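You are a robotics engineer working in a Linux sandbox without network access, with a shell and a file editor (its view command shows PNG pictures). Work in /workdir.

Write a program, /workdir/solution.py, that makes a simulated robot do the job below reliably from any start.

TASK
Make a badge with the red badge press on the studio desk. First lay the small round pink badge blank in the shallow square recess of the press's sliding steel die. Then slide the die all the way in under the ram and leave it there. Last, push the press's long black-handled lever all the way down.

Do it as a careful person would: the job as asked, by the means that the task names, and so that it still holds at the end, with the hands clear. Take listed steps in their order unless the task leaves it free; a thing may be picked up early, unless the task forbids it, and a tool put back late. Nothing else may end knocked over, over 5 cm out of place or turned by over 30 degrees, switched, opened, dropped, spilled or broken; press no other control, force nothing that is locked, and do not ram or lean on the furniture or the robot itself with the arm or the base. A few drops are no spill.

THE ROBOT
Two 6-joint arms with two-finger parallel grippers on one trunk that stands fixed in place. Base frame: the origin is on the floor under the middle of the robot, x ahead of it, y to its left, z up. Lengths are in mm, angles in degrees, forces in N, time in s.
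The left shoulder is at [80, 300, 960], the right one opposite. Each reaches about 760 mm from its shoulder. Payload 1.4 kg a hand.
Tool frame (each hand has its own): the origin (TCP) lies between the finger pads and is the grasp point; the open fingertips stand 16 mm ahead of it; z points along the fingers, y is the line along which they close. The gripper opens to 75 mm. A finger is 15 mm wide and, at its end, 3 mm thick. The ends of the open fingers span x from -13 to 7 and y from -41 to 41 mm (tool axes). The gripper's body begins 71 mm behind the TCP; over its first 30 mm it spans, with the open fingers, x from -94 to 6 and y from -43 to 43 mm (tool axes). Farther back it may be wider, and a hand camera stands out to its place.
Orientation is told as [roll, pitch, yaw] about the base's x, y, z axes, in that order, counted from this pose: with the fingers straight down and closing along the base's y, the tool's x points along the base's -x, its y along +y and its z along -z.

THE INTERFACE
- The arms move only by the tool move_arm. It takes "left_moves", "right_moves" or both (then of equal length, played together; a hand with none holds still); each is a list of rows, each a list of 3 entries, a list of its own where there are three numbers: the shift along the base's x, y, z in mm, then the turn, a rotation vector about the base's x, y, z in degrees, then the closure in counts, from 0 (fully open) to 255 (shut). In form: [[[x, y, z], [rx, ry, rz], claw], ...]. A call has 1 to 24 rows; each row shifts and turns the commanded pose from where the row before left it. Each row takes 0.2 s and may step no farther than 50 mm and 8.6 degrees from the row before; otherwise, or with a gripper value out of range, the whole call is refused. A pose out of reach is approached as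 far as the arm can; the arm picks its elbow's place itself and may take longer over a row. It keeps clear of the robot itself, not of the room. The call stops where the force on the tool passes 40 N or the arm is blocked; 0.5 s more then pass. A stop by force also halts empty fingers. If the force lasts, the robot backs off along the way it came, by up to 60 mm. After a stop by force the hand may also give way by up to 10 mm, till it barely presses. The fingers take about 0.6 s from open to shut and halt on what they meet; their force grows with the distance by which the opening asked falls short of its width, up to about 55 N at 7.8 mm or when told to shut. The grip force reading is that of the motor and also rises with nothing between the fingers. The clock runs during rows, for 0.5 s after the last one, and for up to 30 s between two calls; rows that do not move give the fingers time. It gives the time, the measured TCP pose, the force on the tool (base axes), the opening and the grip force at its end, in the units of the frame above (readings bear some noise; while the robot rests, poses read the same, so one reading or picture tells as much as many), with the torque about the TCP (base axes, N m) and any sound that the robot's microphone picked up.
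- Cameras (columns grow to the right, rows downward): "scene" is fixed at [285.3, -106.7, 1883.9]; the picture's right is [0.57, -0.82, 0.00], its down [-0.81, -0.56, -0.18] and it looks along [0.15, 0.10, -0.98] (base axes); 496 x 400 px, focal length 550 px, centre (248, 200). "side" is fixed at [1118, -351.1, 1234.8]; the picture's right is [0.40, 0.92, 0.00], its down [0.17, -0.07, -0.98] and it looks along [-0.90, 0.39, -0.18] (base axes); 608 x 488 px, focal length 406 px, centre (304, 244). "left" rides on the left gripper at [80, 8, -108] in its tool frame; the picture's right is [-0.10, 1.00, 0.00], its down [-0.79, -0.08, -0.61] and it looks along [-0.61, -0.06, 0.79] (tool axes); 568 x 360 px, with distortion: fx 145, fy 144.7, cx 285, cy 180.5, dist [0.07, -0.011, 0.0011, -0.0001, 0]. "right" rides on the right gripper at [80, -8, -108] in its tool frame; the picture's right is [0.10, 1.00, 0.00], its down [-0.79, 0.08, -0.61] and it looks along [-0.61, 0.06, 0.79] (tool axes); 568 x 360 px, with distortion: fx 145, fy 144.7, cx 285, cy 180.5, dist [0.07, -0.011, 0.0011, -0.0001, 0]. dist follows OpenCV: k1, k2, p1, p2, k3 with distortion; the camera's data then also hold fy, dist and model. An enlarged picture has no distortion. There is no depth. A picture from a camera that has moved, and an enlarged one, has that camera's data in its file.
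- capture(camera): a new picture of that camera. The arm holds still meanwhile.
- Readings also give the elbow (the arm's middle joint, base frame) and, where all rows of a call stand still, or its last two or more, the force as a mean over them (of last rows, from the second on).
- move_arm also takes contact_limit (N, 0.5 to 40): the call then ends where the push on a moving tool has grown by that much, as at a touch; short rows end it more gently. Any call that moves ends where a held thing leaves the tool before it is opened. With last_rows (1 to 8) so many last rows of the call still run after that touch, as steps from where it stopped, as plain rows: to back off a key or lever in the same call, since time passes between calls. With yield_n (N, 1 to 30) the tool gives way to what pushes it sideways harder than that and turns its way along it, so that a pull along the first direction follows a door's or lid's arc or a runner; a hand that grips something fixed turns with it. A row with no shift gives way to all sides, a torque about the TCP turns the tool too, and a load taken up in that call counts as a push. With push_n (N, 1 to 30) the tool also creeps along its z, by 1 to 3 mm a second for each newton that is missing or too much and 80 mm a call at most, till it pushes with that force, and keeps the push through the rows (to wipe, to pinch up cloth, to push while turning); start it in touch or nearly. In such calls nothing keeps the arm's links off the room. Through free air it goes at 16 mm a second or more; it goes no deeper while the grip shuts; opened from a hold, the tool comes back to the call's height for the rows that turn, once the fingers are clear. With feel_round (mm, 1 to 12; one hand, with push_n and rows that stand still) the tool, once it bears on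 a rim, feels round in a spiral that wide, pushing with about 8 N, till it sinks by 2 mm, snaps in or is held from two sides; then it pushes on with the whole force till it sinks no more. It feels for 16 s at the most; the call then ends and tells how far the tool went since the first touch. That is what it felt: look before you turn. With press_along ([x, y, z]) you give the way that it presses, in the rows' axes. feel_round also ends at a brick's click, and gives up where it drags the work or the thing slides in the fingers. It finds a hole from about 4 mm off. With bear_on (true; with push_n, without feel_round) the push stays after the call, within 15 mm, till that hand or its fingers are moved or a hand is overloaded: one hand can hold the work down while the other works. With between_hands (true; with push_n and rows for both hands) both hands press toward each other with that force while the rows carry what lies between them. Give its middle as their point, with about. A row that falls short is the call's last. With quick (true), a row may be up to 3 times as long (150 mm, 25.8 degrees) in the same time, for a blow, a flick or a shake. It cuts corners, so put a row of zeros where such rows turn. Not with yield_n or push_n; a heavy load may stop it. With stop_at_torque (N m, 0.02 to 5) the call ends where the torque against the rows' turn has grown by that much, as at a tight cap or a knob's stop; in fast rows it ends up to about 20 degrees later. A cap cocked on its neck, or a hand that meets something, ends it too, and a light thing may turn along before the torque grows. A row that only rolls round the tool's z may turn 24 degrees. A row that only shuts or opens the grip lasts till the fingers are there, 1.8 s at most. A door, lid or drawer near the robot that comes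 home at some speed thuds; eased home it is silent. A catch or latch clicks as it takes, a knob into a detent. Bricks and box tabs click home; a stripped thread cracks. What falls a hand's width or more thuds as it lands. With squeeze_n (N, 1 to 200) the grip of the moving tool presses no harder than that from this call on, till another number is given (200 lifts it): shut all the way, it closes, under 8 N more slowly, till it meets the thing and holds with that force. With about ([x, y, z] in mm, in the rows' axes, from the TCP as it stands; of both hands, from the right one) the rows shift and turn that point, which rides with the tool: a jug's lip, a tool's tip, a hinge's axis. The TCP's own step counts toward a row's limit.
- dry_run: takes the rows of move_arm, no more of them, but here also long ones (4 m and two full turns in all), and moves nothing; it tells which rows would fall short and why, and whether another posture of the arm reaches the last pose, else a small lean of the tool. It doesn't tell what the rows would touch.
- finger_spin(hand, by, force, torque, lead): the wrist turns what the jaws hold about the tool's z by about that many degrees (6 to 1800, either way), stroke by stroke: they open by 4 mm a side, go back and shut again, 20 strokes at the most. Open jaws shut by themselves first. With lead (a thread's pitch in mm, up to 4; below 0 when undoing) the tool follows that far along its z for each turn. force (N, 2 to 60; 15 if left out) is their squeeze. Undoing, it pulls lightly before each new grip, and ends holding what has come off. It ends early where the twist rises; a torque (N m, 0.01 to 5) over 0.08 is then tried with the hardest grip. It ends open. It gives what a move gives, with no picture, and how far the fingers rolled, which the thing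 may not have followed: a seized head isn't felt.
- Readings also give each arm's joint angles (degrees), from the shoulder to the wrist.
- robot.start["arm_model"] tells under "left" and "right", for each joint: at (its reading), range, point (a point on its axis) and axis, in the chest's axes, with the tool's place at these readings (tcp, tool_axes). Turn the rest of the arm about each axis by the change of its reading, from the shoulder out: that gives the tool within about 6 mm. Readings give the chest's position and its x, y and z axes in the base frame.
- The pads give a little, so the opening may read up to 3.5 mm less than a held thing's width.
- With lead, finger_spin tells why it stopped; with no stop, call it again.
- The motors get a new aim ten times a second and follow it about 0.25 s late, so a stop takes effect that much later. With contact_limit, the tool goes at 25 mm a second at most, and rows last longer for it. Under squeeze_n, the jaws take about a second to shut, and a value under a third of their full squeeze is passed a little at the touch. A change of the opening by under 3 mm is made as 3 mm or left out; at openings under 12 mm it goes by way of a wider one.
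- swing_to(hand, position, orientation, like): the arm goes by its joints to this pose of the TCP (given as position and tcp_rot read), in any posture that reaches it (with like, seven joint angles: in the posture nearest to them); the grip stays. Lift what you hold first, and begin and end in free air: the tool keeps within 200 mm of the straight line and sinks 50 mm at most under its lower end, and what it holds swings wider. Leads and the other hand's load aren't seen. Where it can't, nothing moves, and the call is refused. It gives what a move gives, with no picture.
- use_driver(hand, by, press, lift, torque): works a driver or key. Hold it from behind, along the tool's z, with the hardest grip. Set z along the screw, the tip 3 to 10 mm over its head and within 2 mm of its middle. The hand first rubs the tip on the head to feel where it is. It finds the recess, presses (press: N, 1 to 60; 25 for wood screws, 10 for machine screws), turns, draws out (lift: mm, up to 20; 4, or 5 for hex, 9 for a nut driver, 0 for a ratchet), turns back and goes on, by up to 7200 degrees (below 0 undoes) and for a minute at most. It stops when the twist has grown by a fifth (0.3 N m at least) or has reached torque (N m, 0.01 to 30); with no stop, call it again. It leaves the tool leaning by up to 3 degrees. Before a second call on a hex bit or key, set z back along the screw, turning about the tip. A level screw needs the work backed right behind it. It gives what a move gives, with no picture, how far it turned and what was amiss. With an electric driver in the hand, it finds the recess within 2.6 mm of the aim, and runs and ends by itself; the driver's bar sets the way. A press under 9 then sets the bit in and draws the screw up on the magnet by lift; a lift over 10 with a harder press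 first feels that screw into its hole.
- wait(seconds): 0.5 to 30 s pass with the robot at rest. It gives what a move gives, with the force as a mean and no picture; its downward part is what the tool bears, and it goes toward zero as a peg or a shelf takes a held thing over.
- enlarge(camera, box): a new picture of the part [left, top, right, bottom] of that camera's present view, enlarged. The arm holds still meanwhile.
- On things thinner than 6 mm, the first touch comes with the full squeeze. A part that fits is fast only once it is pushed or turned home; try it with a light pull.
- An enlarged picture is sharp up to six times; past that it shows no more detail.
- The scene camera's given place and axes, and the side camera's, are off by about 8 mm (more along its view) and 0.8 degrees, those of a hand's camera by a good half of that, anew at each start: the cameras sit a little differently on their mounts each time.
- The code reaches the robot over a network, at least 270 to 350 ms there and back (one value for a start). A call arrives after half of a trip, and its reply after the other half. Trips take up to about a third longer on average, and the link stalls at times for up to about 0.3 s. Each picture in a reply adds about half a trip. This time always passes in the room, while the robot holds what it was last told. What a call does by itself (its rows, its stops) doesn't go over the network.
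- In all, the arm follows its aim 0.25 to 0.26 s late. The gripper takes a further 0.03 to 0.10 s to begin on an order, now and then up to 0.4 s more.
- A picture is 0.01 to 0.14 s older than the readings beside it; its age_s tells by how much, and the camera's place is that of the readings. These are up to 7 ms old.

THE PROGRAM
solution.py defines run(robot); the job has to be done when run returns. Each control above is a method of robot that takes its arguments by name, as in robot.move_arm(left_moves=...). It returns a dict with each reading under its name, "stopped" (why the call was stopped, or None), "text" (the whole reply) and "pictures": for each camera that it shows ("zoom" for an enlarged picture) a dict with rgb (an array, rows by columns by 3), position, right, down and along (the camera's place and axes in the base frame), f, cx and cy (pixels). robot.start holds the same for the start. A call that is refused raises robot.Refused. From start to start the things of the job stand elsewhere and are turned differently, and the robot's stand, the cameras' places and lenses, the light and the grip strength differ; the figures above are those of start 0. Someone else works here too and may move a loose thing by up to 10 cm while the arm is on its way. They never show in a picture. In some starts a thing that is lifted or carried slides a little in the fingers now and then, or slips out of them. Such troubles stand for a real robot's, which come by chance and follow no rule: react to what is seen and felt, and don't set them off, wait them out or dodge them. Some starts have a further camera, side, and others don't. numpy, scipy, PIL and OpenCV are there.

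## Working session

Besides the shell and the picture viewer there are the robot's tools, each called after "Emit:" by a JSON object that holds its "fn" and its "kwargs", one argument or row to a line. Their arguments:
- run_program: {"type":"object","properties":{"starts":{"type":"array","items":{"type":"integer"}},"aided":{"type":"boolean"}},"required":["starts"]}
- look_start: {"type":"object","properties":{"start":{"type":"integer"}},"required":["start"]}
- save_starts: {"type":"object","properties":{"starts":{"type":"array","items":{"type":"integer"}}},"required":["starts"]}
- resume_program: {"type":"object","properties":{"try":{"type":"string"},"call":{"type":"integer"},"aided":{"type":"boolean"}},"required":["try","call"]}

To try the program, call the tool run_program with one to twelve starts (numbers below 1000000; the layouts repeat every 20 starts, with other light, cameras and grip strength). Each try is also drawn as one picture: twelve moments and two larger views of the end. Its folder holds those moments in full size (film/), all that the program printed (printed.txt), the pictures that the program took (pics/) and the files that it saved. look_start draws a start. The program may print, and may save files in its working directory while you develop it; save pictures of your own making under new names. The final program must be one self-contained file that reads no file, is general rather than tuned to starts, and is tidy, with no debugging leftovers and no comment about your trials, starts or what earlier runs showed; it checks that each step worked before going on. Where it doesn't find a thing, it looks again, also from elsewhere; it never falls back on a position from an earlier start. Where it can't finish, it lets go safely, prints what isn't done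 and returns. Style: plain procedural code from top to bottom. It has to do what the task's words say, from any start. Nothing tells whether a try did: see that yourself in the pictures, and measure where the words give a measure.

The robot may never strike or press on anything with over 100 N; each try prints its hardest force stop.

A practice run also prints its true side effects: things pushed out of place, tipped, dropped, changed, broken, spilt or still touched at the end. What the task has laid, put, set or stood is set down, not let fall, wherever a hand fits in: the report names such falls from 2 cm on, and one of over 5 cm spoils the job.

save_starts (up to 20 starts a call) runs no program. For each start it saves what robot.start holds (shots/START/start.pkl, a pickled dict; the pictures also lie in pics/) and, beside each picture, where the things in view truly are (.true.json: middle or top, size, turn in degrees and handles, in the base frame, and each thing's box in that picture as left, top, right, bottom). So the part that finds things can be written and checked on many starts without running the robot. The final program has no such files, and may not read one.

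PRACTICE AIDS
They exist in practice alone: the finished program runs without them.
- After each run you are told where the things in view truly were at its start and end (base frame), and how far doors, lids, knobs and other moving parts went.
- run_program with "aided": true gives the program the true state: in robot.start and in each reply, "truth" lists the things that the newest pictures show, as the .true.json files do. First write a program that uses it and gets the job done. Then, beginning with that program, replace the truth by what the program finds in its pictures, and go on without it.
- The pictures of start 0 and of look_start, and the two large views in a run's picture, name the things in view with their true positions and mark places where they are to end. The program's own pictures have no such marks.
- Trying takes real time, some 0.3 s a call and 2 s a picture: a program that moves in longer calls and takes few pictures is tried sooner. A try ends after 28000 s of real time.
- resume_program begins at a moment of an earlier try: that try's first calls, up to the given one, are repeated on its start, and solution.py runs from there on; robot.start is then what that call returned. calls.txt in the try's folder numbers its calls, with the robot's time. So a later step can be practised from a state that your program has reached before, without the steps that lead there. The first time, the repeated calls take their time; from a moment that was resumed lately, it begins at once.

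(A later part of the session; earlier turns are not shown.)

Emit:
{"fn": "run_program", "kwargs": {
  "starts": [2,5,6,10,11,12],
  "aided": true
}}

```text
start 2: the program ran to its end; ended at 16 s after 15 calls; force stops 0; side effects: badger die was not taken as far as it goes; picture: runs/012_start2/film.png
truly, at the start (base frame, mm): badge blank middle [405.0, 434.0, 747.0], turned 153.0 degrees; badge press die cup top [360.0, 300.0, 782.0], turned -90.0 degrees; badge press die middle [355.0, 300.0, 774.0], slid to 0.0 (shut 0.0, open 115.0); badge press lever middle [439.0, 300.0, 1084.0], turned to -0.0 degrees (shut 0.0, open 55.0); plectrum middle [290.0, 161.0, 746.0], turned -90.0 degrees; badge press ram middle [475.0, 300.0, 845.0], slid to 0.0 (shut 0.0, open 29.0); badge press middle [440.0, 300.0, 840.0], turned -90.0 degrees; keyboard pitch wheel middle [521.0, 492.0, 804.0], turned to -0.0 degrees (shut -40.0, open 40.0); keyboard modulation wheel middle [542.0, 492.0, 804.0], turned to -0.0 degrees (shut -40.0, open 40.0); c two key middle [570.0, 488.0, 798.0], slid to -0.0 (shut 0.0, open 9.0); d two key middle [595.0, 481.0, 798.0], slid to -0.0 (shut 0.0, open 9.0); c sharp two key middle [584.0, 519.0, 804.0], slid to -0.0 (shut 0.0, open 9.0); e two key middle [620.0, 488.0, 798.0], slid to -0.0 (shut 0.0, open 9.0); d sharp two key middle [607.0, 519.0, 804.0], slid to -0.0 (shut 0.0, open 9.0); f two key middle [641.0, 488.0, 798.0], slid to -0.0 (shut 0.0, open 9.0); g two key middle [666.0, 481.0, 798.0], slid to -0.0 (shut 0.0, open 9.0)
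truly, at the end (base frame, mm): badge blank middle [405.0, 434.0, 747.0], turned 153.0 degrees; badge press die cup top [360.0, 300.0, 782.0], turned -90.0 degrees; badge press die middle [355.0, 300.0, 774.0], slid to 0.0 (shut 0.0, open 115.0); badge press lever middle [439.0, 300.0, 1084.0], turned to -0.0 degrees (shut 0.0, open 55.0); badge press middle [440.0, 300.0, 840.0], turned -90.0 degrees; badge press ram middle [475.0, 300.0, 845.0], slid to 0.0 (shut 0.0, open 29.0); plectrum middle [290.0, 161.0, 746.0], turned -90.0 degrees; keyboard pitch wheel middle [521.0, 492.0, 804.0], turned to -0.0 degrees (shut -40.0, open 40.0); keyboard modulation wheel middle [542.0, 492.0, 804.0], turned to -0.0 degrees (shut -40.0, open 40.0); c two key middle [570.0, 488.0, 798.0], slid to -0.0 (shut 0.0, open 9.0); d two key middle [595.0, 481.0, 798.0], slid to -0.0 (shut 0.0, open 9.0); c sharp two key middle [584.0, 519.0, 804.0], slid to -0.0 (shut 0.0, open 9.0); e two key middle [620.0, 488.0, 798.0], slid to -0.0 (shut 0.0, open 9.0); d sharp two key middle [607.0, 519.0, 804.0], slid to -0.0 (shut 0.0, open 9.0); f two key middle [641.0, 488.0, 798.0], slid to -0.0 (shut 0.0, open 9.0); g two key middle [666.0, 481.0, 798.0], slid to -0.0 (shut 0.0, open 9.0)
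truly, parts that move: badge press die slides from 0 (shut) to 115 (open) mm: 0 at the start, 0 to 0 on the way, 0 at the end; badge press lever turns from 0 (shut) to 55 (open) degrees: -0 at the start, -0 to -0 on the way, -0 at the end; badge press ram slides from 0 (shut) to 29 (open) mm: 0 at the start, 0 to 0 on the way, 0 at the end; keyboard pitch wheel turns from -40 (shut) to 40 (open) degrees: -0 at the start, -0 to -0 on the way, -0 at the end; keyboard modulation wheel turns from -40 (shut) to 40 (open) degrees: -0 at the start, -0 to -0 on the way, -0 at the end; c two key slides from 0 (shut) to 9 (open) mm: -0 at the start, -0 to -0 on the way, -0 at the end; d two key slides from 0 (shut) to 9 (open) mm: -0 at the start, -0 to -0 on the way, -0 at the end; c sharp two key slides from 0 (shut) to 9 (open) mm: -0 at the start, -0 to -0 on the way, -0 at the end

start 5: the program ran to its end; ended at 18 s after 16 calls; force stops 0; side effects: badger die was not taken as far as it goes; picture: runs/012_start5/film.png
truly, at the start (base frame, mm): badge blank middle [549.0, 150.0, 747.0], turned -34.0 degrees; badge press die cup top [502.0, -78.0, 782.0], turned -135.0 degrees; badge press die middle [499.0, -75.0, 774.0], slid to 0.0 (shut 0.0, open 115.0); badge press lever middle [558.0, -133.0, 1084.0], turned to -0.0 degrees (shut 0.0, open 55.0); plectrum middle [354.0, -126.0, 746.0], turned -135.0 degrees; badge press ram middle [583.0, -159.0, 845.0], slid to 0.0 (shut 0.0, open 29.0); badge press middle [559.0, -134.0, 840.0], turned -135.0 degrees; near monitor speaker middle [799.0, 279.0, 960.0], turned -14.0 degrees; speaker wedge middle [793.0, 254.0, 781.0], turned -14.0 degrees; space bar middle [768.0, -474.0, 764.0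], slid to -0.0 (shut 0.0, open 2.0); keyboard pitch wheel middle [752.0, -56.0, 804.0], turned to -0.0 degrees (shut -40.0, open 40.0); keyboard modulation wheel middle [767.0, -71.0, 804.0], turned to -0.0 degrees (shut -40.0, open 40.0); c two key middle [784.0, -93.0, 798.0], slid to -0.0 (shut 0.0, open 9.0); d two key middle [796.0, -116.0, 798.0], slid to -0.0 (shut 0.0, open 9.0)
truly, at the end (base frame, mm): badge blank middle [549.0, 150.0, 747.0], turned -34.0 degrees; badge press die cup top [502.0, -78.0, 782.0], turned -135.0 degrees; badge press die middle [499.0, -75.0, 774.0], slid to 0.0 (shut 0.0, open 115.0); badge press lever middle [558.0, -133.0, 1084.0], turned to -0.0 degrees (shut 0.0, open 55.0); badge press middle [559.0, -134.0, 840.0], turned -135.0 degrees; badge press ram middle [583.0, -159.0, 845.0], slid to 0.0 (shut 0.0, open 29.0); plectrum middle [354.0, -126.0, 746.0], turned -135.0 degrees; keyboard pitch wheel middle [752.0, -56.0, 804.0], turned to -0.0 degrees (shut -40.0, open 40.0); keyboard modulation wheel middle [767.0, -71.0, 804.0], turned to -0.0 degrees (shut -40.0, open 40.0); c two key middle [784.0, -93.0, 798.0], slid to -0.0 (shut 0.0, open 9.0); d two key middle [796.0, -116.0, 798.0], slid to -0.0 (shut 0.0, open 9.0); c sharp two key middle [815.0, -81.0, 804.0], slid to -0.0 (shut 0.0, open 9.0); e two key middle [819.0, -129.0, 798.0], slid to -0.0 (shut 0.0, open 9.0); d sharp two key middle [832.0, -98.0, 804.0], slid to -0.0 (shut 0.0, open 9.0); f two key middle [834.0, -143.0, 798.0], slid to -0.0 (shut 0.0, open 9.0); g two key middle [846.0, -166.0, 798.0], slid to -0.0 (shut 0.0, open 9.0)
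truly, parts that move: badge press die slides from 0 (shut) to 115 (open) mm: 0 at the start, 0 to 0 on the way, 0 at the end; badge press lever turns from 0 (shut) to 55 (open) degrees: -0 at the start, -0 to -0 on the way, -0 at the end; badge press ram slides from 0 (shut) to 29 (open) mm: 0 at the start, 0 to 0 on the way, 0 at the end; space bar slides from 0 (shut) to 2 (open) mm: -0 at the start, -0 to -0 on the way, -0 at the end; keyboard pitch wheel turns from -40 (shut) to 40 (open) degrees: -0 at the start, -0 to -0 on the way, -0 at the end; keyboard modulation wheel turns from -40 (shut) to 40 (open) degrees: -0 at the start, -0 to -0 on the way, -0 at the end; c two key slides from 0 (shut) to 9 (open) mm: -0 at the start, -0 to -0 on the way, -0 at the end; d two key slides from 0 (shut) to 9 (open) mm: -0 at the start, -0 to -0 on the way, -0 at the end

start 6: the program ran to its end; ended at 20 s after 16 calls; force stops 0; side effects: badger die was not taken as far as it goes; picture: runs/012_start6/film.png
truly, at the start (base frame, mm): badge blank middle [583.0, 89.0, 747.0], turned -159.0 degrees; badge press die cup top [537.0, -113.0, 782.0], turned -135.0 degrees; badge press die middle [534.0, -110.0, 774.0], slid to 0.0 (shut 0.0, open 115.0); badge press lever middle [593.0, -169.0, 1084.0], turned to -0.0 degrees (shut 0.0, open 55.0); plectrum middle [389.0, -162.0, 746.0], turned -135.0 degrees; badge press ram middle [619.0, -194.0, 845.0], slid to 0.0 (shut 0.0, open 29.0); badge press middle [594.0, -170.0, 840.0], turned -135.0 degrees; near monitor speaker middle [834.0, 244.0, 960.0], turned -14.0 degrees; keyboard pitch wheel middle [787.0, -91.0, 804.0], turned to -0.0 degrees (shut -40.0, open 40.0)
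truly, at the end (base frame, mm): badge blank middle [583.0, 89.0, 747.0], turned -159.0 degrees; badge press die cup top [537.0, -113.0, 782.0], turned -135.0 degrees; badge press die middle [534.0, -110.0, 774.0], slid to 0.0 (shut 0.0, open 115.0); badge press lever middle [593.0, -169.0, 1084.0], turned to -0.0 degrees (shut 0.0, open 55.0); badge press ram middle [619.0, -194.0, 845.0], slid to 0.0 (shut 0.0, open 29.0); badge press middle [594.0, -170.0, 840.0], turned -135.0 degrees; plectrum middle [389.0, -162.0, 746.0], turned -135.0 degrees; keyboard pitch wheel middle [787.0, -91.0, 804.0], turned to -0.0 degrees (shut -40.0, open 40.0); keyboard modulation wheel middle [802.0, -106.0, 804.0], turned to -0.0 degrees (shut -40.0, open 40.0); c two key middle [819.0, -129.0, 798.0], slid to -0.0 (shut 0.0, open 9.0); d two key middle [832.0, -152.0, 798.0], slid to -0.0 (shut 0.0, open 9.0); c sharp two key middle [850.0, -116.0, 804.0], slid to -0.0 (shut 0.0, open 9.0); e two key middle [855.0, -164.0, 798.0], slid to -0.0 (shut 0.0, open 9.0); d sharp two key middle [867.0, -133.0, 804.0], slid to -0.0 (shut 0.0, open 9.0); f two key middle [869.0, -178.0, 798.0], slid to -0.0 (shut 0.0, open 9.0); g two key middle [881.0, -201.0, 798.0], slid to -0.0 (shut 0.0, open 9.0)
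truly, parts that move: badge press die slides from 0 (shut) to 115 (open) mm: 0 at the start, 0 to 0 on the way, 0 at the end; badge press lever turns from 0 (shut) to 55 (open) degrees: -0 at the start, -0 to -0 on the way, -0 at the end; badge press ram slides from 0 (shut) to 29 (open) mm: 0 at the start, 0 to 0 on the way, 0 at the end; keyboard pitch wheel turns from -40 (shut) to 40 (open) degrees: -0 at the start, -0 to -0 on the way, -0 at the end; keyboard modulation wheel turns from -40 (shut) to 40 (open) degrees: -0 at the start, -0 to -0 on the way, -0 at the end; c two key slides from 0 (shut) to 9 (open) mm: -0 at the start, -0 to -0 on the way, -0 at the end; d two key slides from 0 (shut) to 9 (open) mm: -0 at the start, -0 to -0 on the way, -0 at the end; c sharp two key slides from 0 (shut) to 9 (open) mm: -0 at the start, -0 to -0 on the way, -0 at the end

start 10: the program ran to its end; ended at 18 s after 15 calls; force stops 0; side effects: badger die was not taken as far as it goes; picture: runs/012_start10/film.png
truly, at the start (base frame, mm): badge blank middle [441.0, 123.0, 747.0], turned -159.0 degrees; badge press die cup top [502.0, -78.0, 782.0], turned -135.0 degrees; badge press die middle [499.0, -75.0, 774.0], slid to 0.0 (shut 0.0, open 115.0); badge press lever middle [558.0, -133.0, 1084.0], turned to -0.0 degrees (shut 0.0, open 55.0); plectrum middle [354.0, -126.0, 746.0], turned -135.0 degrees; badge press ram middle [583.0, -159.0, 845.0], slid to 0.0 (shut 0.0, open 29.0); badge press middle [559.0, -134.0, 840.0], turned -135.0 degrees; near monitor speaker middle [799.0, 279.0, 960.0], turned -14.0 degrees; speaker wedge middle [793.0, 254.0, 781.0], turned -14.0 degrees; space bar middle [768.0, -474.0,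 764.0], slid to -0.0 (shut 0.0, open 2.0); keyboard pitch wheel middle [752.0, -56.0, 804.0], turned to -0.0 degrees (shut -40.0, open 40.0); keyboard modulation wheel middle [767.0, -71.0, 804.0], turned to -0.0 degrees (shut -40.0, open 40.0); c two key middle [784.0, -93.0, 798.0], slid to -0.0 (shut 0.0, open 9.0); d two key middle [796.0, -116.0, 798.0], slid to -0.0 (shut 0.0, open 9.0)
truly, at the end (base frame, mm): badge blank middle [441.0, 123.0, 747.0], turned -159.0 degrees; badge press die cup top [502.0, -78.0, 782.0], turned -135.0 degrees; badge press die middle [499.0, -75.0, 774.0], slid to 0.0 (shut 0.0, open 115.0); badge press lever middle [558.0, -133.0, 1084.0], turned to -0.0 degrees (shut 0.0, open 55.0); badge press middle [559.0, -134.0, 840.0], turned -135.0 degrees; badge press ram middle [583.0, -159.0, 845.0], slid to 0.0 (shut 0.0, open 29.0); plectrum middle [354.0, -126.0, 746.0], turned -135.0 degrees; keyboard pitch wheel middle [752.0, -56.0, 804.0], turned to -0.0 degrees (shut -40.0, open 40.0); keyboard modulation wheel middle [767.0, -71.0, 804.0], turned to -0.0 degrees (shut -40.0, open 40.0); c two key middle [784.0, -93.0, 798.0], slid to -0.0 (shut 0.0, open 9.0); d two key middle [796.0, -116.0, 798.0], slid to -0.0 (shut 0.0, open 9.0); c sharp two key middle [815.0, -81.0, 804.0], slid to -0.0 (shut 0.0, open 9.0); e two key middle [819.0, -129.0, 798.0], slid to -0.0 (shut 0.0, open 9.0); d sharp two key middle [832.0, -98.0, 804.0], slid to -0.0 (shut 0.0, open 9.0); f two key middle [834.0, -143.0, 798.0], slid to -0.0 (shut 0.0, open 9.0); g two key middle [846.0, -166.0, 798.0], slid to -0.0 (shut 0.0, open 9.0)
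truly, parts that move: badge press die slides from 0 (shut) to 115 (open) mm: 0 at the start, 0 to 0 on the way, 0 at the end; badge press lever turns from 0 (shut) to 55 (open) degrees: -0 at the start, -0 to -0 on the way, -0 at the end; badge press ram slides from 0 (shut) to 29 (open) mm: 0 at the start, 0 to 0 on the way, 0 at the end; space bar slides from 0 (shut) to 2 (open) mm: -0 at the start, -0 to -0 on the way, -0 at the end; keyboard pitch wheel turns from -40 (shut) to 40 (open) degrees: -0 at the start, -0 to -0 on the way, -0 at the end; keyboard modulation wheel turns from -40 (shut) to 40 (open) degrees: -0 at the start, -0 to -0 on the way, -0 at the end; c two key slides from 0 (shut) to 9 (open) mm: -0 at the start, -0 to -0 on the way, -0 at the end; d two key slides from 0 (shut) to 9 (open) mm: -0 at the start, -0 to -0 on the way, -0 at the end

start 11: the program ran to its end; ended at 18 s after 15 calls; force stops 0; side effects: badger die was not taken as far as it goes; picture: runs/012_start11/film.png
truly, at the start (base frame, mm): badge blank middle [628.0, 181.0, 747.0], turned 128.0 degrees; badge press die cup top [573.0, -78.0, 782.0], turned -135.0 degrees; badge press die middle [570.0, -75.0, 774.0], slid to 0.0 (shut 0.0, open 115.0); badge press lever middle [628.0, -133.0, 1084.0], turned to -0.0 degrees (shut 0.0, open 55.0); plectrum middle [425.0, -126.0, 746.0], turned -135.0 degrees; badge press ram middle [654.0, -159.0, 845.0], slid to 0.0 (shut 0.0, open 29.0); badge press middle [629.0, -134.0, 840.0], turned -135.0 degrees
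truly, at the end (base frame, mm): badge blank middle [628.0, 181.0, 747.0], turned 128.0 degrees; badge press die cup top [573.0, -78.0, 782.0], turned -135.0 degrees; badge press die middle [570.0, -75.0, 774.0], slid to 0.0 (shut 0.0, open 115.0); badge press lever middle [628.0, -133.0, 1084.0], turned to -0.0 degrees (shut 0.0, open 55.0); badge press middle [629.0, -134.0, 840.0], turned -135.0 degrees; badge press ram middle [654.0, -159.0, 845.0], slid to 0.0 (shut 0.0, open 29.0); plectrum middle [425.0, -126.0, 746.0], turned -135.0 degrees; keyboard pitch wheel middle [822.0, -56.0, 804.0], turned to -0.0 degrees (shut -40.0, open 40.0); keyboard modulation wheel middle [837.0, -71.0, 804.0], turned to -0.0 degrees (shut -40.0, open 40.0); c two key middle [855.0, -93.0, 798.0], slid to -0.0 (shut 0.0, open 9.0); d two key middle [867.0, -116.0, 798.0], slid to -0.0 (shut 0.0, open 9.0); c sharp two key middle [886.0, -81.0, 804.0], slid to -0.0 (shut 0.0, open 9.0); e two key middle [890.0, -129.0, 798.0], slid to -0.0 (shut 0.0, open 9.0); d sharp two key middle [902.0, -98.0, 804.0], slid to -0.0 (shut 0.0, open 9.0); f two key middle [904.0, -143.0, 798.0], slid to -0.0 (shut 0.0, open 9.0); g two key middle [917.0, -166.0, 798.0], slid to -0.0 (shut 0.0, open 9.0)
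truly, parts that move: badge press die slides from 0 (shut) to 115 (open) mm: 0 at the start, 0 to 0 on the way, 0 at the end; badge press lever turns from 0 (shut) to 55 (open) degrees: -0 at the start, -0 to -0 on the way, -0 at the end; badge press ram slides from 0 (shut) to 29 (open) mm: 0 at the start, 0 to 0 on the way, 0 at the end; keyboard pitch wheel turns from -40 (shut) to 40 (open) degrees: -0 at the start, -0 to -0 on the way, -0 at the end; keyboard modulation wheel turns from -40 (shut) to 40 (open) degrees: -0 at the start, -0 to -0 on the way, -0 at the end; c two key slides from 0 (shut) to 9 (open) mm: -0 at the start, -0 to -0 on the way, -0 at the end; d two key slides from 0 (shut) to 9 (open) mm: -0 at the start, -0 to -0 on the way, -0 at the end; c sharp two key slides from 0 (shut) to 9 (open) mm: -0 at the start, -0 to -0 on the way, -0 at the end

start 12: the program ran to its end; ended at 18 s after 15 calls; force stops 0; side effects: badger die was not taken as far as it goes; picture: runs/012_start12/film.png
truly, at the start (base frame, mm): badge blank middle [562.0, 6.0, 747.0], turned -161.0 degrees; badge press die cup top [467.0, -113.0, 782.0], turned -135.0 degrees; badge press die middle [463.0, -110.0, 774.0], slid to 0.0 (shut 0.0, open 115.0); badge press lever middle [522.0, -169.0, 1084.0], turned to -0.0 degrees (shut 0.0, open 55.0); badge press ram middle [548.0, -194.0, 845.0], slid to 0.0 (shut 0.0, open 29.0); badge press middle [523.0, -170.0, 840.0], turned -135.0 degrees; plectrum middle [319.0, -162.0, 746.0], turned -135.0 degrees; near monitor speaker middle [764.0, 244.0, 960.0], turned -14.0 degrees; speaker wedge middle [757.0, 218.0, 781.0], turned -14.0 degrees; keyboard pitch wheel middle [716.0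, -91.0, 804.0], turned to -0.0 degrees (shut -40.0, open 40.0); keyboard modulation wheel middle [731.0, -106.0, 804.0], turned to -0.0 degrees (shut -40.0, open 40.0); c two key middle [748.0, -129.0, 798.0], slid to -0.0 (shut 0.0, open 9.0); d two key middle [761.0, -152.0, 798.0], slid to -0.0 (shut 0.0, open 9.0); space bar middle [732.0, -509.0, 764.0], slid to -0.0 (shut 0.0, open 2.0); e two key middle [784.0, -164.0, 798.0], slid to -0.0 (shut 0.0, open 9.0); f two key middle [798.0, -178.0, 798.0], slid to -0.0 (shut 0.0, open 9.0)
truly, at the end (base frame, mm): badge blank middle [562.0, 6.0, 747.0], turned -161.0 degrees; badge press die cup top [467.0, -113.0, 782.0], turned -135.0 degrees; badge press die middle [463.0, -110.0, 774.0], slid to 0.0 (shut 0.0, open 115.0); badge press lever middle [522.0, -169.0, 1084.0], turned to -0.0 degrees (shut 0.0, open 55.0); badge press middle [523.0, -170.0, 840.0], turned -135.0 degrees; badge press ram middle [548.0, -194.0, 845.0], slid to 0.0 (shut 0.0, open 29.0); plectrum middle [319.0, -162.0, 746.0], turned -135.0 degrees; keyboard pitch wheel middle [716.0, -91.0, 804.0], turned to -0.0 degrees (shut -40.0, open 40.0); keyboard modulation wheel middle [731.0, -106.0, 804.0], turned to -0.0 degrees (shut -40.0, open 40.0); c two key middle [748.0, -129.0, 798.0], slid to -0.0 (shut 0.0, open 9.0); d two key middle [761.0, -152.0, 798.0], slid to -0.0 (shut 0.0, open 9.0); c sharp two key middle [780.0, -116.0, 804.0], slid to -0.0 (shut 0.0, open 9.0); e two key middle [784.0, -164.0, 798.0], slid to -0.0 (shut 0.0, open 9.0); d sharp two key middle [796.0, -133.0, 804.0], slid to -0.0 (shut 0.0, open 9.0); f two key middle [798.0, -178.0, 798.0], slid to -0.0 (shut 0.0, open 9.0); g two key middle [811.0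, -201.0, 798.0], slid to -0.0 (shut 0.0, open 9.0)
truly, parts that move: badge press die slides from 0 (shut) to 115 (open) mm: 0 at the start, 0 to 0 on the way, 0 at the end; badge press lever turns from 0 (shut) to 55 (open) degrees: -0 at the start, -0 to -0 on the way, -0 at the end; badge press ram slides from 0 (shut) to 29 (open) mm: 0 at the start, 0 to 0 on the way, 0 at the end; keyboard pitch wheel turns from -40 (shut) to 40 (open) degrees: -0 at the start, -0 to -0 on the way, -0 at the end; keyboard modulation wheel turns from -40 (shut) to 40 (open) degrees: -0 at the start, -0 to -0 on the way, -0 at the end; c two key slides from 0 (shut) to 9 (open) mm: -0 at the start, -0 to -0 on the way, -0 at the end; d two key slides from 0 (shut) to 9 (open) mm: -0 at the start, -0 to -0 on the way, -0 at the end; space bar slides from 0 (shut) to 2 (open) mm: -0 at the start, -0 to -0 on the way, -0 at the end
```

```bash
cd /workdir && ls && cat build.sh && wc -l see.py act.py && cat see.py
```

```text
__pycache__
act.py
ba.pkl
ba.py
build.sh
dbg.py
dev.py
devwrap.py
find.py
kin.py
lev_test.py
mos.py
pics
rect.py
runs
see.py
shots
show.py
solution.py
start0
summ.py
t1.py
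t10.py
t11.py
t2.py
t3.py
t4.py
t5.py
t6.py
t7.py
t8.py
t9.py
views.pkl
vis.py
x_data.py
x_land.py
xlib.py
#!/bin/sh
# dev: build.sh [extra.py]   final: build.sh final
cd /workdir
if [ "$1" = final ]; then cat see.py act.py | grep -v '^ *note(' > solution.py; else cat see.py act.py $1 devwrap.py > solution.py; fi
python3 -m py_compile solution.py
  449 see.py
  397 act.py
  846 total
"""Makes a badge: lays the blank in the die's recess, slides the die under the ram, pushes the lever down.

Lengths are in mm, angles in degrees, forces in N. A pose or frame is a pair (position, rotation matrix).
The press frame has its origin under the middle of the base, u along the slide, v to the left and z up.
"""
import cv2
import numpy as np
from scipy.optimize import least_squares
from scipy.spatial.transform import Rotation

UP = np.array([0., 0., 1.])
DOWNWARD = np.diag([-1., 1., -1.])

# The things of the job.
BLANK_RADIUS, BLANK_HEIGHT, RING_RADIUS = 19.5, 4., 15.72
DIE_U, DIE_TOP, DIE_TRAVEL = -80.15, 39.95, 115.
RECESS_DEPTH, RECESS_PLAY = 3., 1.1
KNOB_U, KNOB_TOP = -135.15, 61.9
PIVOT_U, PIVOT_Z, LEVER_LENGTH, LEVER_RISE = 102., 190., 231., 55.
RED, STEEL, BLACK, WOOD, NOTHING = range(5)

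# In tool axes: the corner on which a forward-leaning fingertip touches down, and its end as the hand's camera sees it.
TIP, APEX = np.array([7., 0., 16.]), np.array([5., 0., 15.1])
# The joints' stiffness in N mm/rad, from the shoulder to the wrist.
STIFFNESS = np.array([80e3, 80e3, 80e3, 10e3, 10e3, 10e3])


# ---------------------------------------------------------------- geometry

def turn(vector):
    return Rotation.from_rotvec(np.asarray(vector, float), degrees=True).as_matrix()


def twist(rotation):
    return Rotation.from_matrix(rotation).as_rotvec(degrees=True)


def length(vector):
    return np.linalg.norm(vector, axis=-1)


def unit(vector):
    return vector / np.maximum(length(vector), 1e-9)[..., None]


def heading(vector):
    return np.degrees(np.arctan2(vector[1], vector[0]))


def tilt_to(normal):
    """The shortest rotation that takes the vertical to this normal."""
    return turn(unit(np.cross(UP, normal)) * np.degrees(np.arccos(np.clip(normal[2], -1, 1))))


def place(frame, points):
    return frame[0] + np.asarray(points, float) @ frame[1].T


def local(frame, points):
    return (np.asarray(points, float) - frame[0]) @ frame[1]


def circle(centre, normal, radius, angles):
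    flat = np.c_[np.cos(angles), np.sin(angles), 0 * angles]
    return centre + np.multiply.outer(radius, flat @ tilt_to(normal).T)


# ---------------------------------------------------------------- pictures

def eye_of(picture):
    """The camera's pose; its axes are the picture's right, down and along."""
    u, _, vt = np.linalg.svd(np.array([picture['right'], picture['down'], picture['along']]).T)
    return np.array(picture['position'], float), u @ vt


def pixels(picture, eye, points):
    seen = local(eye, points)
    xy = seen[..., :2] / np.maximum(seen[..., 2:], 1e-3)
    if 'dist' in picture:
        r2 = np.minimum((xy ** 2).sum(-1, keepdims=True), 6.)
        xy = xy * (1 + picture['dist'][0] * r2 + picture['dist'][1] * r2 ** 2)
    return xy * [picture['f'], picture.get('fy', picture['f'])] + [picture['cx'] - .5, picture['cy'] - .5]


def ray_of(picture, eye, pixel):
    """The line of sight through a pixel of a picture that has no distortion."""
    xy = (np.asarray(pixel) + .5 - [picture['cx'], picture['cy']]) / picture['f']
    return unit(eye[1] @ np.r_[xy, 1.])


def inside(picture, px, margin=2):
    rows, columns = picture['rgb'].shape[:2]
    return ((px > margin) & (px < np.array([columns, rows]) - 1 - margin)).all(-1)


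def sample(image, px):
    grid = px.reshape(len(px), -1, 2).astype(np.float32)
    values = cv2.remap(image, grid[..., 0], grid[..., 1], cv2.INTER_LINEAR, borderMode=cv2.BORDER_REPLICATE)
    return values.reshape(px.shape[:-1])


def channels(picture):
    """Redness, in which the desk is neutral, and brightness."""
    rgb = picture['rgb'].astype(np.float32)
    return rgb @ np.float32([1, -2, 1]), rgb.mean(2)


def pinkness(rgb):
    logs = np.log(rgb.astype(np.float32) + 5)
    red, blue = logs[..., 0] - logs[..., 1], logs[..., 2] - logs[..., 1]
    return np.clip(np.minimum(np.minimum(red - .15, .95 - red), blue + .48) / .16, 0, 1)


def top_view(picture, eye, image, height, corner, size, step):
    """The image laid out on a level plane; columns run along x and rows along y."""
    x, y = np.meshgrid(corner[0] + step * np.arange(size[0]), corner[1] + step * np.arange(size[1]))
    points = np.stack([x, y, np.full(x.shape, height)], -1)
    px = pixels(picture, eye, points)
    return sample(image, px) * (inside(picture, px, 0) & (unit(points - eye[0]) @ eye[1][:, 2] > .35))


# ---------------------------------------------------------------- seeing the press

def press_parts(slide):
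    """Boxes (low corner, high corner, rounding, colour, outline points per edge) and upright posts."""
    die = DIE_U + slide
    boxes = [((-140, -75, 0), (140, 75, 16), 4, RED, (90, 50, 6)),
             ((-130.1, 36.4, 16), (70.5, 44.15, 24), 1, STEEL, (70, 3, 2)),
             ((-130.1, -44.15, 16), (70.5, -36.4, 24), 1, STEEL, (70, 3, 2)),
             ((die - 33.65, -33.65, 16), (die + 33.65, 33.65, DIE_TOP), 2, STEEL, (30, 30, 8)),
             ((die - 62.05, -11.7, 28), (die - 33.65, 11.7, 38), 1.5, BLACK, (10, 8, 2)),
             ((81, -21.7, 16), (125, 21.7, 190), 4, RED, (8, 8, 30)),
             ((15.3, -21.9, 115.6), (85, 21.9, 150), 4, RED, (12, 8, 8))]
    posts = [(KNOB_U + slide, 7.8, 38, KNOB_TOP, BLACK), (35, 24, 60, 80, STEEL), (35, 8, 80, 180, STEEL)]
    return boxes, posts


def first_hit(parts, origin, rays, skip=-1):
    """Distance to, and colour of, the first part that each ray meets."""
    rays = np.where(np.abs(rays) < 1e-9, 1e-9, rays)
    far = np.where(rays[:, 2] < 0, -origin[2] / rays[:, 2], 1e6)
    colour = np.where(rays[:, 2] < 0, WOOD, NOTHING)
    spans = []
    for low, high, _, kind, _ in parts[0]:
        a, b = (low - origin) / rays, (high - origin) / rays
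        spans.append((np.minimum(a, b).max(1), np.maximum(a, b).min(1), kind))
    for u, radius, bottom, top, kind in parts[1]:
        offset, square = origin[:2] - [u, 0], (rays[:, :2] ** 2).sum(1)
        middle = -rays[:, :2] @ offset / square
        half = np.sqrt(np.maximum(middle ** 2 - (offset @ offset - radius ** 2) / square, 0))
        a, b = (bottom - origin[2]) / rays[:, 2], (top - origin[2]) / rays[:, 2]
        spans.append((np.maximum(middle - half, np.minimum(a, b)), np.minimum(middle + half, np.maximum(a, b)), kind))
    for number, (near, back, kind) in enumerate(spans):
        hit = (near < back) & (near > 0) & (near < far) & (skip != number)
        far, colour = np.where(hit, near, far), np.where(hit, kind, colour)
    return far, colour


def outline(parts, origin):
    """Points on the parts' outlines as seen from origin, with outward normals, part numbers and colours."""
    pieces = []

    def add(points, normals, number, kind, keep):
        pieces.append((points[keep], normals[keep], np.full(keep.sum(), number), np.full(keep.sum(), kind)))

    for number, (low, high, rounding, kind, counts) in enumerate(parts[0]):
        ends = {-1: np.array(low) + rounding, 1: np.array(high) - rounding}
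        for axis, a, b in ((0, 1, 2), (1, 0, 2), (2, 0, 1)):
            for side_a, side_b in ((-1, -1), (-1, 1), (1, -1), (1, 1)):
                if kind == STEEL and (axis == 2 or side_b < 0 or origin[2] < high[2]):
                    continue
                points = np.linspace(ends[-1], ends[1], 2 * counts[axis] + 1)[1::2]
                points[:, a], points[:, b] = ends[side_a][a], ends[side_b][b]
                normals = unit(np.cross(np.eye(3)[axis], points - origin))
                normals *= np.sign(normals[:, a] * side_a + normals[:, b] * side_b)[:, None]
                keep = (normals[:, a] * side_a >= 0) & (normals[:, b] * side_b >= 0)
                add(points + rounding * normals, normals, number, kind, keep)
    u, radius, bottom, top, kind = parts[1][0]
    towards = (origin - [u, 0, 0]) * [1, 1, 0]
    sine = min(radius / length(towards), 1)
    for side in (-1, 1):
        normal = unit(towards) * sine + side * np.cross(UP, unit(towards)) * np.sqrt(1 - sine ** 2)
        points = np.linspace([u, 0, bottom + 3], [u, 0, top - 3], 10) + radius * normal
        add(points, np.tile(normal, (10, 1)), len(parts[0]), kind, np.ones(10, bool))
    radial = circle(0, UP, 1., np.linspace(0, 2 * np.pi, 24, endpoint=False))
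    points = [u, 0, top - 1] + (radius - 1) * radial
    normals = unit(np.cross(np.cross(UP, radial), points - origin))
    normals *= np.sign((normals * (radial + UP)).sum(1))[:, None]
    add(points + normals, normals, len(parts[0]), kind, ((normals * radial).sum(1) >= 0) & (normals[:, 2] >= 0))
    return [np.concatenate(column) for column in zip(*pieces)]


def visible_edges(picture, eye, parts):
    """The outline points in view, their normals, what changes outward (1 redder, -1 less red, 2 brighter) and
    which of them slide with the die."""
    points, normals, numbers, kinds = outline(parts, eye[0])
    px = pixels(picture, eye, points)
    keep = inside(picture, px, 4) & (unit(points - eye[0]) @ eye[1][:, 2] > .3)
    if 'hidden' in picture:
        keep &= sample(picture['hidden'], px) < .5
    behind = []
    for offset in (-1.5, 0, 1.5, 3):
        far, colour = first_hit(parts, eye[0], unit(points + offset * normals - eye[0]), numbers)
        keep &= far > length(points - eye[0]) - 2
        behind.append(colour)
    back = behind[2]
    change = np.select([(kinds != RED) & (back == RED), (kinds == RED) & (back == WOOD),
                        (kinds == BLACK) & ((back == STEEL) | (back == WOOD))], [1, -1, 2])
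    keep &= (behind[1] == back) & (behind[3] == back) & (change != 0)
    return points[keep], normals[keep], change[keep], np.isin(numbers[keep], (3, 4, 7))


def trace_edges(picture, eye, points, normals, change, reach):
    """Where the picture shows each edge within reach pixels, the direction across it, and whether it does."""
    red, light = channels(picture)
    px = pixels(picture, eye, points)
    along = unit(pixels(picture, eye, points + .2 * np.cross(normals, unit(points - eye[0]))) - px)
    across = along[:, ::-1] * [1, -1]
    across *= np.sign((across * (pixels(picture, eye, points + .2 * normals) - px)).sum(1))[:, None]
    steps = np.arange(-reach - 3, reach + 3.01, .5)
    grid = (px[:, None, None] + steps[:, None, None] * across[:, None, None]
            + np.arange(-2, 3)[:, None] * along[:, None, None])
    profile = np.where((change == 2)[:, None], sample(light, grid).mean(2),
                       sample(red, grid).mean(2) * np.sign(change)[:, None])
    taps = np.arange(-6, 7) * .5
    kernel = taps * np.exp(-taps ** 2 / 2.88)
    slope = cv2.filter2D(profile.astype(np.float32), -1, np.float32(kernel / (kernel @ taps))[None])[:, 6:-6]
    steps = steps[6:-6]
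    best = np.argmax(slope * np.exp(-.5 * (steps / reach) ** 2), 1)
    peak = np.clip(best, 1, len(steps) - 2)
    a, b, c = (slope[np.arange(len(peak)), peak + k] for k in (-1, 0, 1))
    offset = steps[peak] + .5 * np.clip((a - c) / np.minimum(2 * (a - 2 * b + c), -1e-6), -1, 1)
    return px + offset[:, None] * across, across, (best == peak) & (b > 2.5)


def aim_at_press(picture, eye, parts, span):
    """Turns the camera by up to span degrees so that the model lies best on the picture."""
    points, normals, change, _ = visible_edges(picture, eye, parts)
    points, normals, change = points[change != 2], normals[change != 2], change[change != 2]
    if len(points) < 20:
        return eye
    red, light = channels(picture)
    distance = np.median(length(points - eye[0]))
    image = cv2.GaussianBlur(red / (light + 25), (0, 0), max(1.5 * picture['f'] / distance, .7))
    pairs = np.stack([points + 3 * normals, points - 3 * normals], 1)
    angles = np.arange(-span, span + .01, np.degrees(2.5 / distance))
    best = (-1, eye)
    for spin in Rotation.from_rotvec([(a, b, c) for a in angles for b in angles for c in (-5, -2.5, 0, 2.5, 5)],
                                     degrees=True).as_matrix():
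        px = pixels(picture, (eye[0], eye[1] @ spin), pairs)
        values = sample(image, px)
        score = (np.tanh(3 * (values[:, 0] - values[:, 1]) * change) * inside(picture, px).all(1)).mean()
        if score > best[0]:
            best = (score, (eye[0], eye[1] @ spin))
    return best[1]


def fit_press(picture, camera, frame, slide, reaches, span=0, level=0.):
    """Fits the press's model to a picture. Returns its frame, the die's slide and the share of the edges that fit."""
    eye = local(frame, camera[0]), frame[1].T @ camera[1]
    if span:
        eye = aim_at_press(picture, eye, press_parts(slide), span)
    for reach in reaches:
        points, normals, change, sliding = visible_edges(picture, eye, press_parts(slide))
        if len(points) < 40:
            return frame, slide, 0.
        found, across, good = trace_edges(picture, eye, points, normals, change, reach)
        pivot = points.mean(0)

        def moved_eye(x):
            spin = turn(x[:3])
            return pivot + spin @ (eye[0] - pivot) + x[3:6], spin @ eye[1]

        def misses(x):
            trial = moved_eye(x)
            px = pixels(picture, trial, points + np.outer(sliding, [x[6] * (reach < 6), 0, 0]))
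            slant = np.degrees(camera[1] @ trial[1].T @ UP)[:2]
            return np.r_[((px - found) * across).sum(1)[good], .3 * x, np.tile(slant * level, 20)]

        fit = least_squares(misses, np.zeros(7), loss='cauchy', f_scale=max(reach / 6, .5))
        eye, slide = moved_eye(fit.x), slide + fit.x[6]
    fits = np.zeros(len(points), bool)
    fits[good] = np.abs(fit.fun[:good.sum()]) < 1
    rotation = camera[1] @ eye[1].T
    return (camera[0] - rotation @ eye[0], rotation), slide, min(fits.mean(), .2 + fits[sliding].sum() / max(sliding.sum(), 20))


def press_guesses(picture):
    """Frames in which the red base, with the steel die on it, matches a picture from afar; the best come first."""
    red, light = channels(picture)
    image = np.clip((red / (light + 25) - .25) / .3, 0, 1)
    step, corner = 5., np.array([0., -900.])
    x, y = np.meshgrid(*[step * np.arange(-36, 37)] * 2)
    matches = []
    for height in np.arange(650., 851., 40.):
        top = top_view(picture, eye_of(picture), image, height + 20, corner, (220, 360), step)
        for yaw in range(-180, 180, 5):
            u, v, _ = np.tensordot(turn([0, 0, -yaw]), [x, y, 0 * x], 1)
            pattern = np.select([(abs(u - DIE_U) < 38) & (abs(v) < 44), (abs(u) < 140) & (abs(v) < 75),
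                                 (abs(u) < 165) & (abs(v) < 100)], [-1.5, 1., -1.])
            scores = cv2.filter2D(top, -1, np.float32(pattern))
            row, column = np.unravel_index(scores.argmax(), scores.shape)
            matches.append((scores.max(), np.r_[corner + step * np.array([column, row]), height], yaw))
    matches.sort(key=lambda match: -match[0])
    frames = []
    for _, origin, yaw in matches:
        rotation = turn([0, 0, yaw])
        if all(length(origin - other[0]) > 35 or rotation[:, 0] @ other[1][:, 0] < .9 for other in frames):
            frames.append((origin, rotation))
        if len(frames) == 8:
            break
    return frames


def press_from_afar(picture):
    """The best fit of the press to a fixed camera's picture."""
    fits = [fit_press(picture, eye_of(picture), guess, 0., (5, 4, 3, 2), level=1.) for guess in press_guesses(picture)]
    return max(fits, key=lambda fit: fit[2])


# ---------------------------------------------------------------- seeing the blank

def blank_guesses(picture, eye, height, count=3):
    """Places at this height where a pink patch of the blank's size shows; the best come first."""
    step, corner = 3., np.array([100., -750.])
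    top = top_view(picture, eye, pinkness(picture['rgb']), height, corner, (270, 500), step)
    radius = np.hypot(*np.meshgrid(*[step * np.arange(-13, 14)] * 2))
    disc, rim = radius < 17, (radius > 25) & (radius < 38)
    scores = cv2.filter2D(top, -1, np.float32(disc / disc.sum() - rim / rim.sum()))
    guesses = []
    while len(guesses) < count and scores.max() > .15:
        row, column = np.unravel_index(scores.argmax(), scores.shape)
        guesses.append(np.r_[corner + step * np.array([column, row]), height])
        cv2.circle(scores, (int(column), int(row)), 14, 0, -1)
    return guesses


def match_ring(picture, eye, centre, normal, slant):
    """Searches an enlarged picture for the blank's printed ring, at about this distance and within this slant."""
    distance = local(eye, centre)[2]
    size = RING_RADIUS * picture['f'] / distance
    kernel = cv2.getStructuringElement(cv2.MORPH_ELLIPSE, (int(size / 10) * 2 + 3,) * 2)
    rgb = cv2.GaussianBlur(picture['rgb'].astype(np.float32), (0, 0), .8)
    ground = cv2.morphologyEx(rgb, cv2.MORPH_CLOSE, kernel)
    dark = np.clip((ground - rgb)[..., 0] / (ground[..., 0] + 10) - .03, 0, .15) / .15 * pinkness(ground)
    shrink = min(24 / size, 1)
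    dark = cv2.resize(cv2.dilate(dark, np.ones((int(1.5 / shrink),) * 2)), None, fx=shrink, fy=shrink,
                      interpolation=cv2.INTER_AREA)
    dark = cv2.GaussianBlur(dark, (0, 0), .6)
    angles = np.linspace(0, 2 * np.pi, 90, endpoint=False)
    tilts = np.arange(-slant, slant + .01, 4.)
    best = (-1,)
    for scale in (.85, .92, 1., 1.08, 1.17):
        for trial in [turn([a, b, 0]) @ normal for a in tilts for b in tilts]:
            ring = pixels(picture, eye, circle(centre, trial, RING_RADIUS * scale, angles))
            cells = np.clip(np.rint((ring - pixels(picture, eye, centre)) * shrink), -40, 40).astype(int) + 40
            pattern = np.zeros((81, 81), np.float32)
            np.add.at(pattern, (cells[:, 1], cells[:, 0]), 1 / len(angles))
            scores = cv2.filter2D(dark, -1, pattern, borderType=cv2.BORDER_CONSTANT)
            if scores.max() > best[0]:
                best = (scores.max(), np.unravel_index(scores.argmax(), scores.shape)[::-1], scale, trial)
    _, cell, scale, trial = best
    ray = ray_of(picture, eye, (np.array(cell) + .5) / shrink - .5)
    spin = Rotation.align_vectors([ray], [unit(centre - eye[0])])[0].as_matrix()
    return eye[0] + ray * length(centre - eye[0]) / scale, spin @ trial


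def fit_ring(picture, eye, centre, normal, firm=.02):
    """Fits the printed ring. Returns the middle of the blank's top, its normal and the share of the ring that fits."""
    red = picture['rgb'][..., 0].astype(np.float32)
    angles = np.linspace(0, 2 * np.pi, 120, endpoint=False)
    rows, first = np.arange(len(angles)), normal
    for reach in (2.5, 2., 1.5, 1.):
        radii = RING_RADIUS + np.arange(-reach - 1.5, reach + 1.51, .1)
        grid = pixels(picture, eye, circle(centre, normal, radii, angles)).transpose(1, 0, 2)
        profile = cv2.GaussianBlur(sample(red, grid), (0, 0), 3, sigmaY=.7)
        beside = np.minimum(profile[:, :-30], profile[:, 30:])
        depth = (beside - profile[:, 15:-15]) / (beside + 10)
        dip = np.argmax(depth, 1) + 15
        dip += np.argmin(profile[rows[:, None], dip[:, None] + np.arange(-4, 5)], 1) - 4
        a, b, c = (profile[rows, dip + k] for k in (-2, 0, 2))
        radius = radii[dip] + .2 * np.clip((a - c) / np.maximum(2 * (a - 2 * b + c), 1e-6), -1, 1)
        good = (depth.max(1) > .05) & inside(picture, grid).all(1)
        if 'hidden' in picture:
            good &= sample(picture['hidden'], grid[rows, dip]) < .5
        if good.sum() < 20:
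            return centre, normal, 0.
        found = pixels(picture, eye, centre + radius[:, None] * circle(0, normal, 1., angles))[good]
        along = unit(pixels(picture, eye, circle(centre, normal, RING_RADIUS, angles[good] + .01))
                     - pixels(picture, eye, circle(centre, normal, RING_RADIUS, angles[good])))

        def misses(x):
            trial = turn([x[3], x[4], 0]) @ normal
            gaps = pixels(picture, eye, circle(centre + x[:3], trial, RING_RADIUS, angles[good])) - found
            return np.r_[gaps[:, 0] * along[:, 1] - gaps[:, 1] * along[:, 0],
                         np.degrees(trial - first) * firm, x[:3] * .02]

        fit = least_squares(misses, np.zeros(5), loss='cauchy', f_scale=max(reach - .6, .4))
        centre, normal = centre + fit.x[:3], turn([fit.x[3], fit.x[4], 0]) @ normal
    return centre, normal, (np.abs(fit.fun[:-6]) < .8).sum() / len(angles)


# ---------------------------------------------------------------- seeing the hand

def hand_hulls(width):
    """Corners, in tool axes, of convex shapes that hold the two fingers and the gripper's body."""
    sections = ((17, -6, 6, 0, 3.5), (-20, -30, 7, -1, 11), (-71, -94, 7, -3, 26))
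    fingers = [np.array([[x, side * (width / 2 + y), z] for z, *spans in sections for x in spans[:2] for y in spans[2:]])
               for side in (-1, 1)]
    return fingers + [np.array([[x, y, z] for x in (-94, 8) for y in (-50, 50) for z in (-71, -105)])]


def cover(picture, eye, shapes, margin):
    """Marks the pixels behind these convex shapes as hidden."""
    hidden = picture.setdefault('hidden', np.zeros(picture['rgb'].shape[:2], np.float32))
    for corners in shapes:
        hull = cv2.convexHull(np.clip(pixels(picture, eye, corners), -5000, 5000).astype(np.int32))
        cv2.fillConvexPoly(hidden, hull, 1)
        cv2.polylines(hidden, [hull], True, 1, 1 + 2 * margin)


def fingertips(width):
    return np.array([APEX + [0, side * (width / 2 + 1.3), 0] for side in (-1, 1)])


def find_tips(picture, backdrop, eye, tool, width):
    """The fingertips' pixels, told from a like picture with the fingers elsewhere; None where they don't stand out."""
    red, behind = (cv2.GaussianBlur(p['rgb'][..., 0].astype(np.float32), (0, 0), .8) for p in (picture, backdrop))
    expected = pixels(picture, eye, place(tool, fingertips(width)))
    across = unit(expected[1] - expected[0])
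    scale = length(expected[1] - expected[0]) / (width + 2.6)
    ahead = across[::-1] * [1, -1]
    ahead *= np.sign(ahead @ (expected.mean(0) - pixels(picture, eye, place(tool, [-10, 0, -10]))))
    px = np.stack(np.meshgrid(np.arange(red.shape[1]), np.arange(red.shape[0])), -1)
    found = []
    for guess in expected:
        forward, sideways = (px - guess) @ ahead / scale, (px - guess) @ across / scale
        window = (np.abs(sideways) < 16) & (forward > -20) & (forward < 16)
        core = window & (red < .55 * behind)
        if core.sum() < 100:
            return None
        dark = np.median(red[core])
        mask = window & (red < .6 * dark + .4 * behind) & (behind > 1.5 * dark)
        _, labels, stats, _ = cv2.connectedComponentsWithStats(np.uint8(mask))
        finger = labels == 1 + np.argmax(stats[1:, cv2.CC_STAT_AREA])
        end = forward[finger].max()
        apex = finger & (forward > end - 1.2)
        found.append(guess + scale * (end * ahead + sideways[apex].mean() * across))
    return np.array(found)
```

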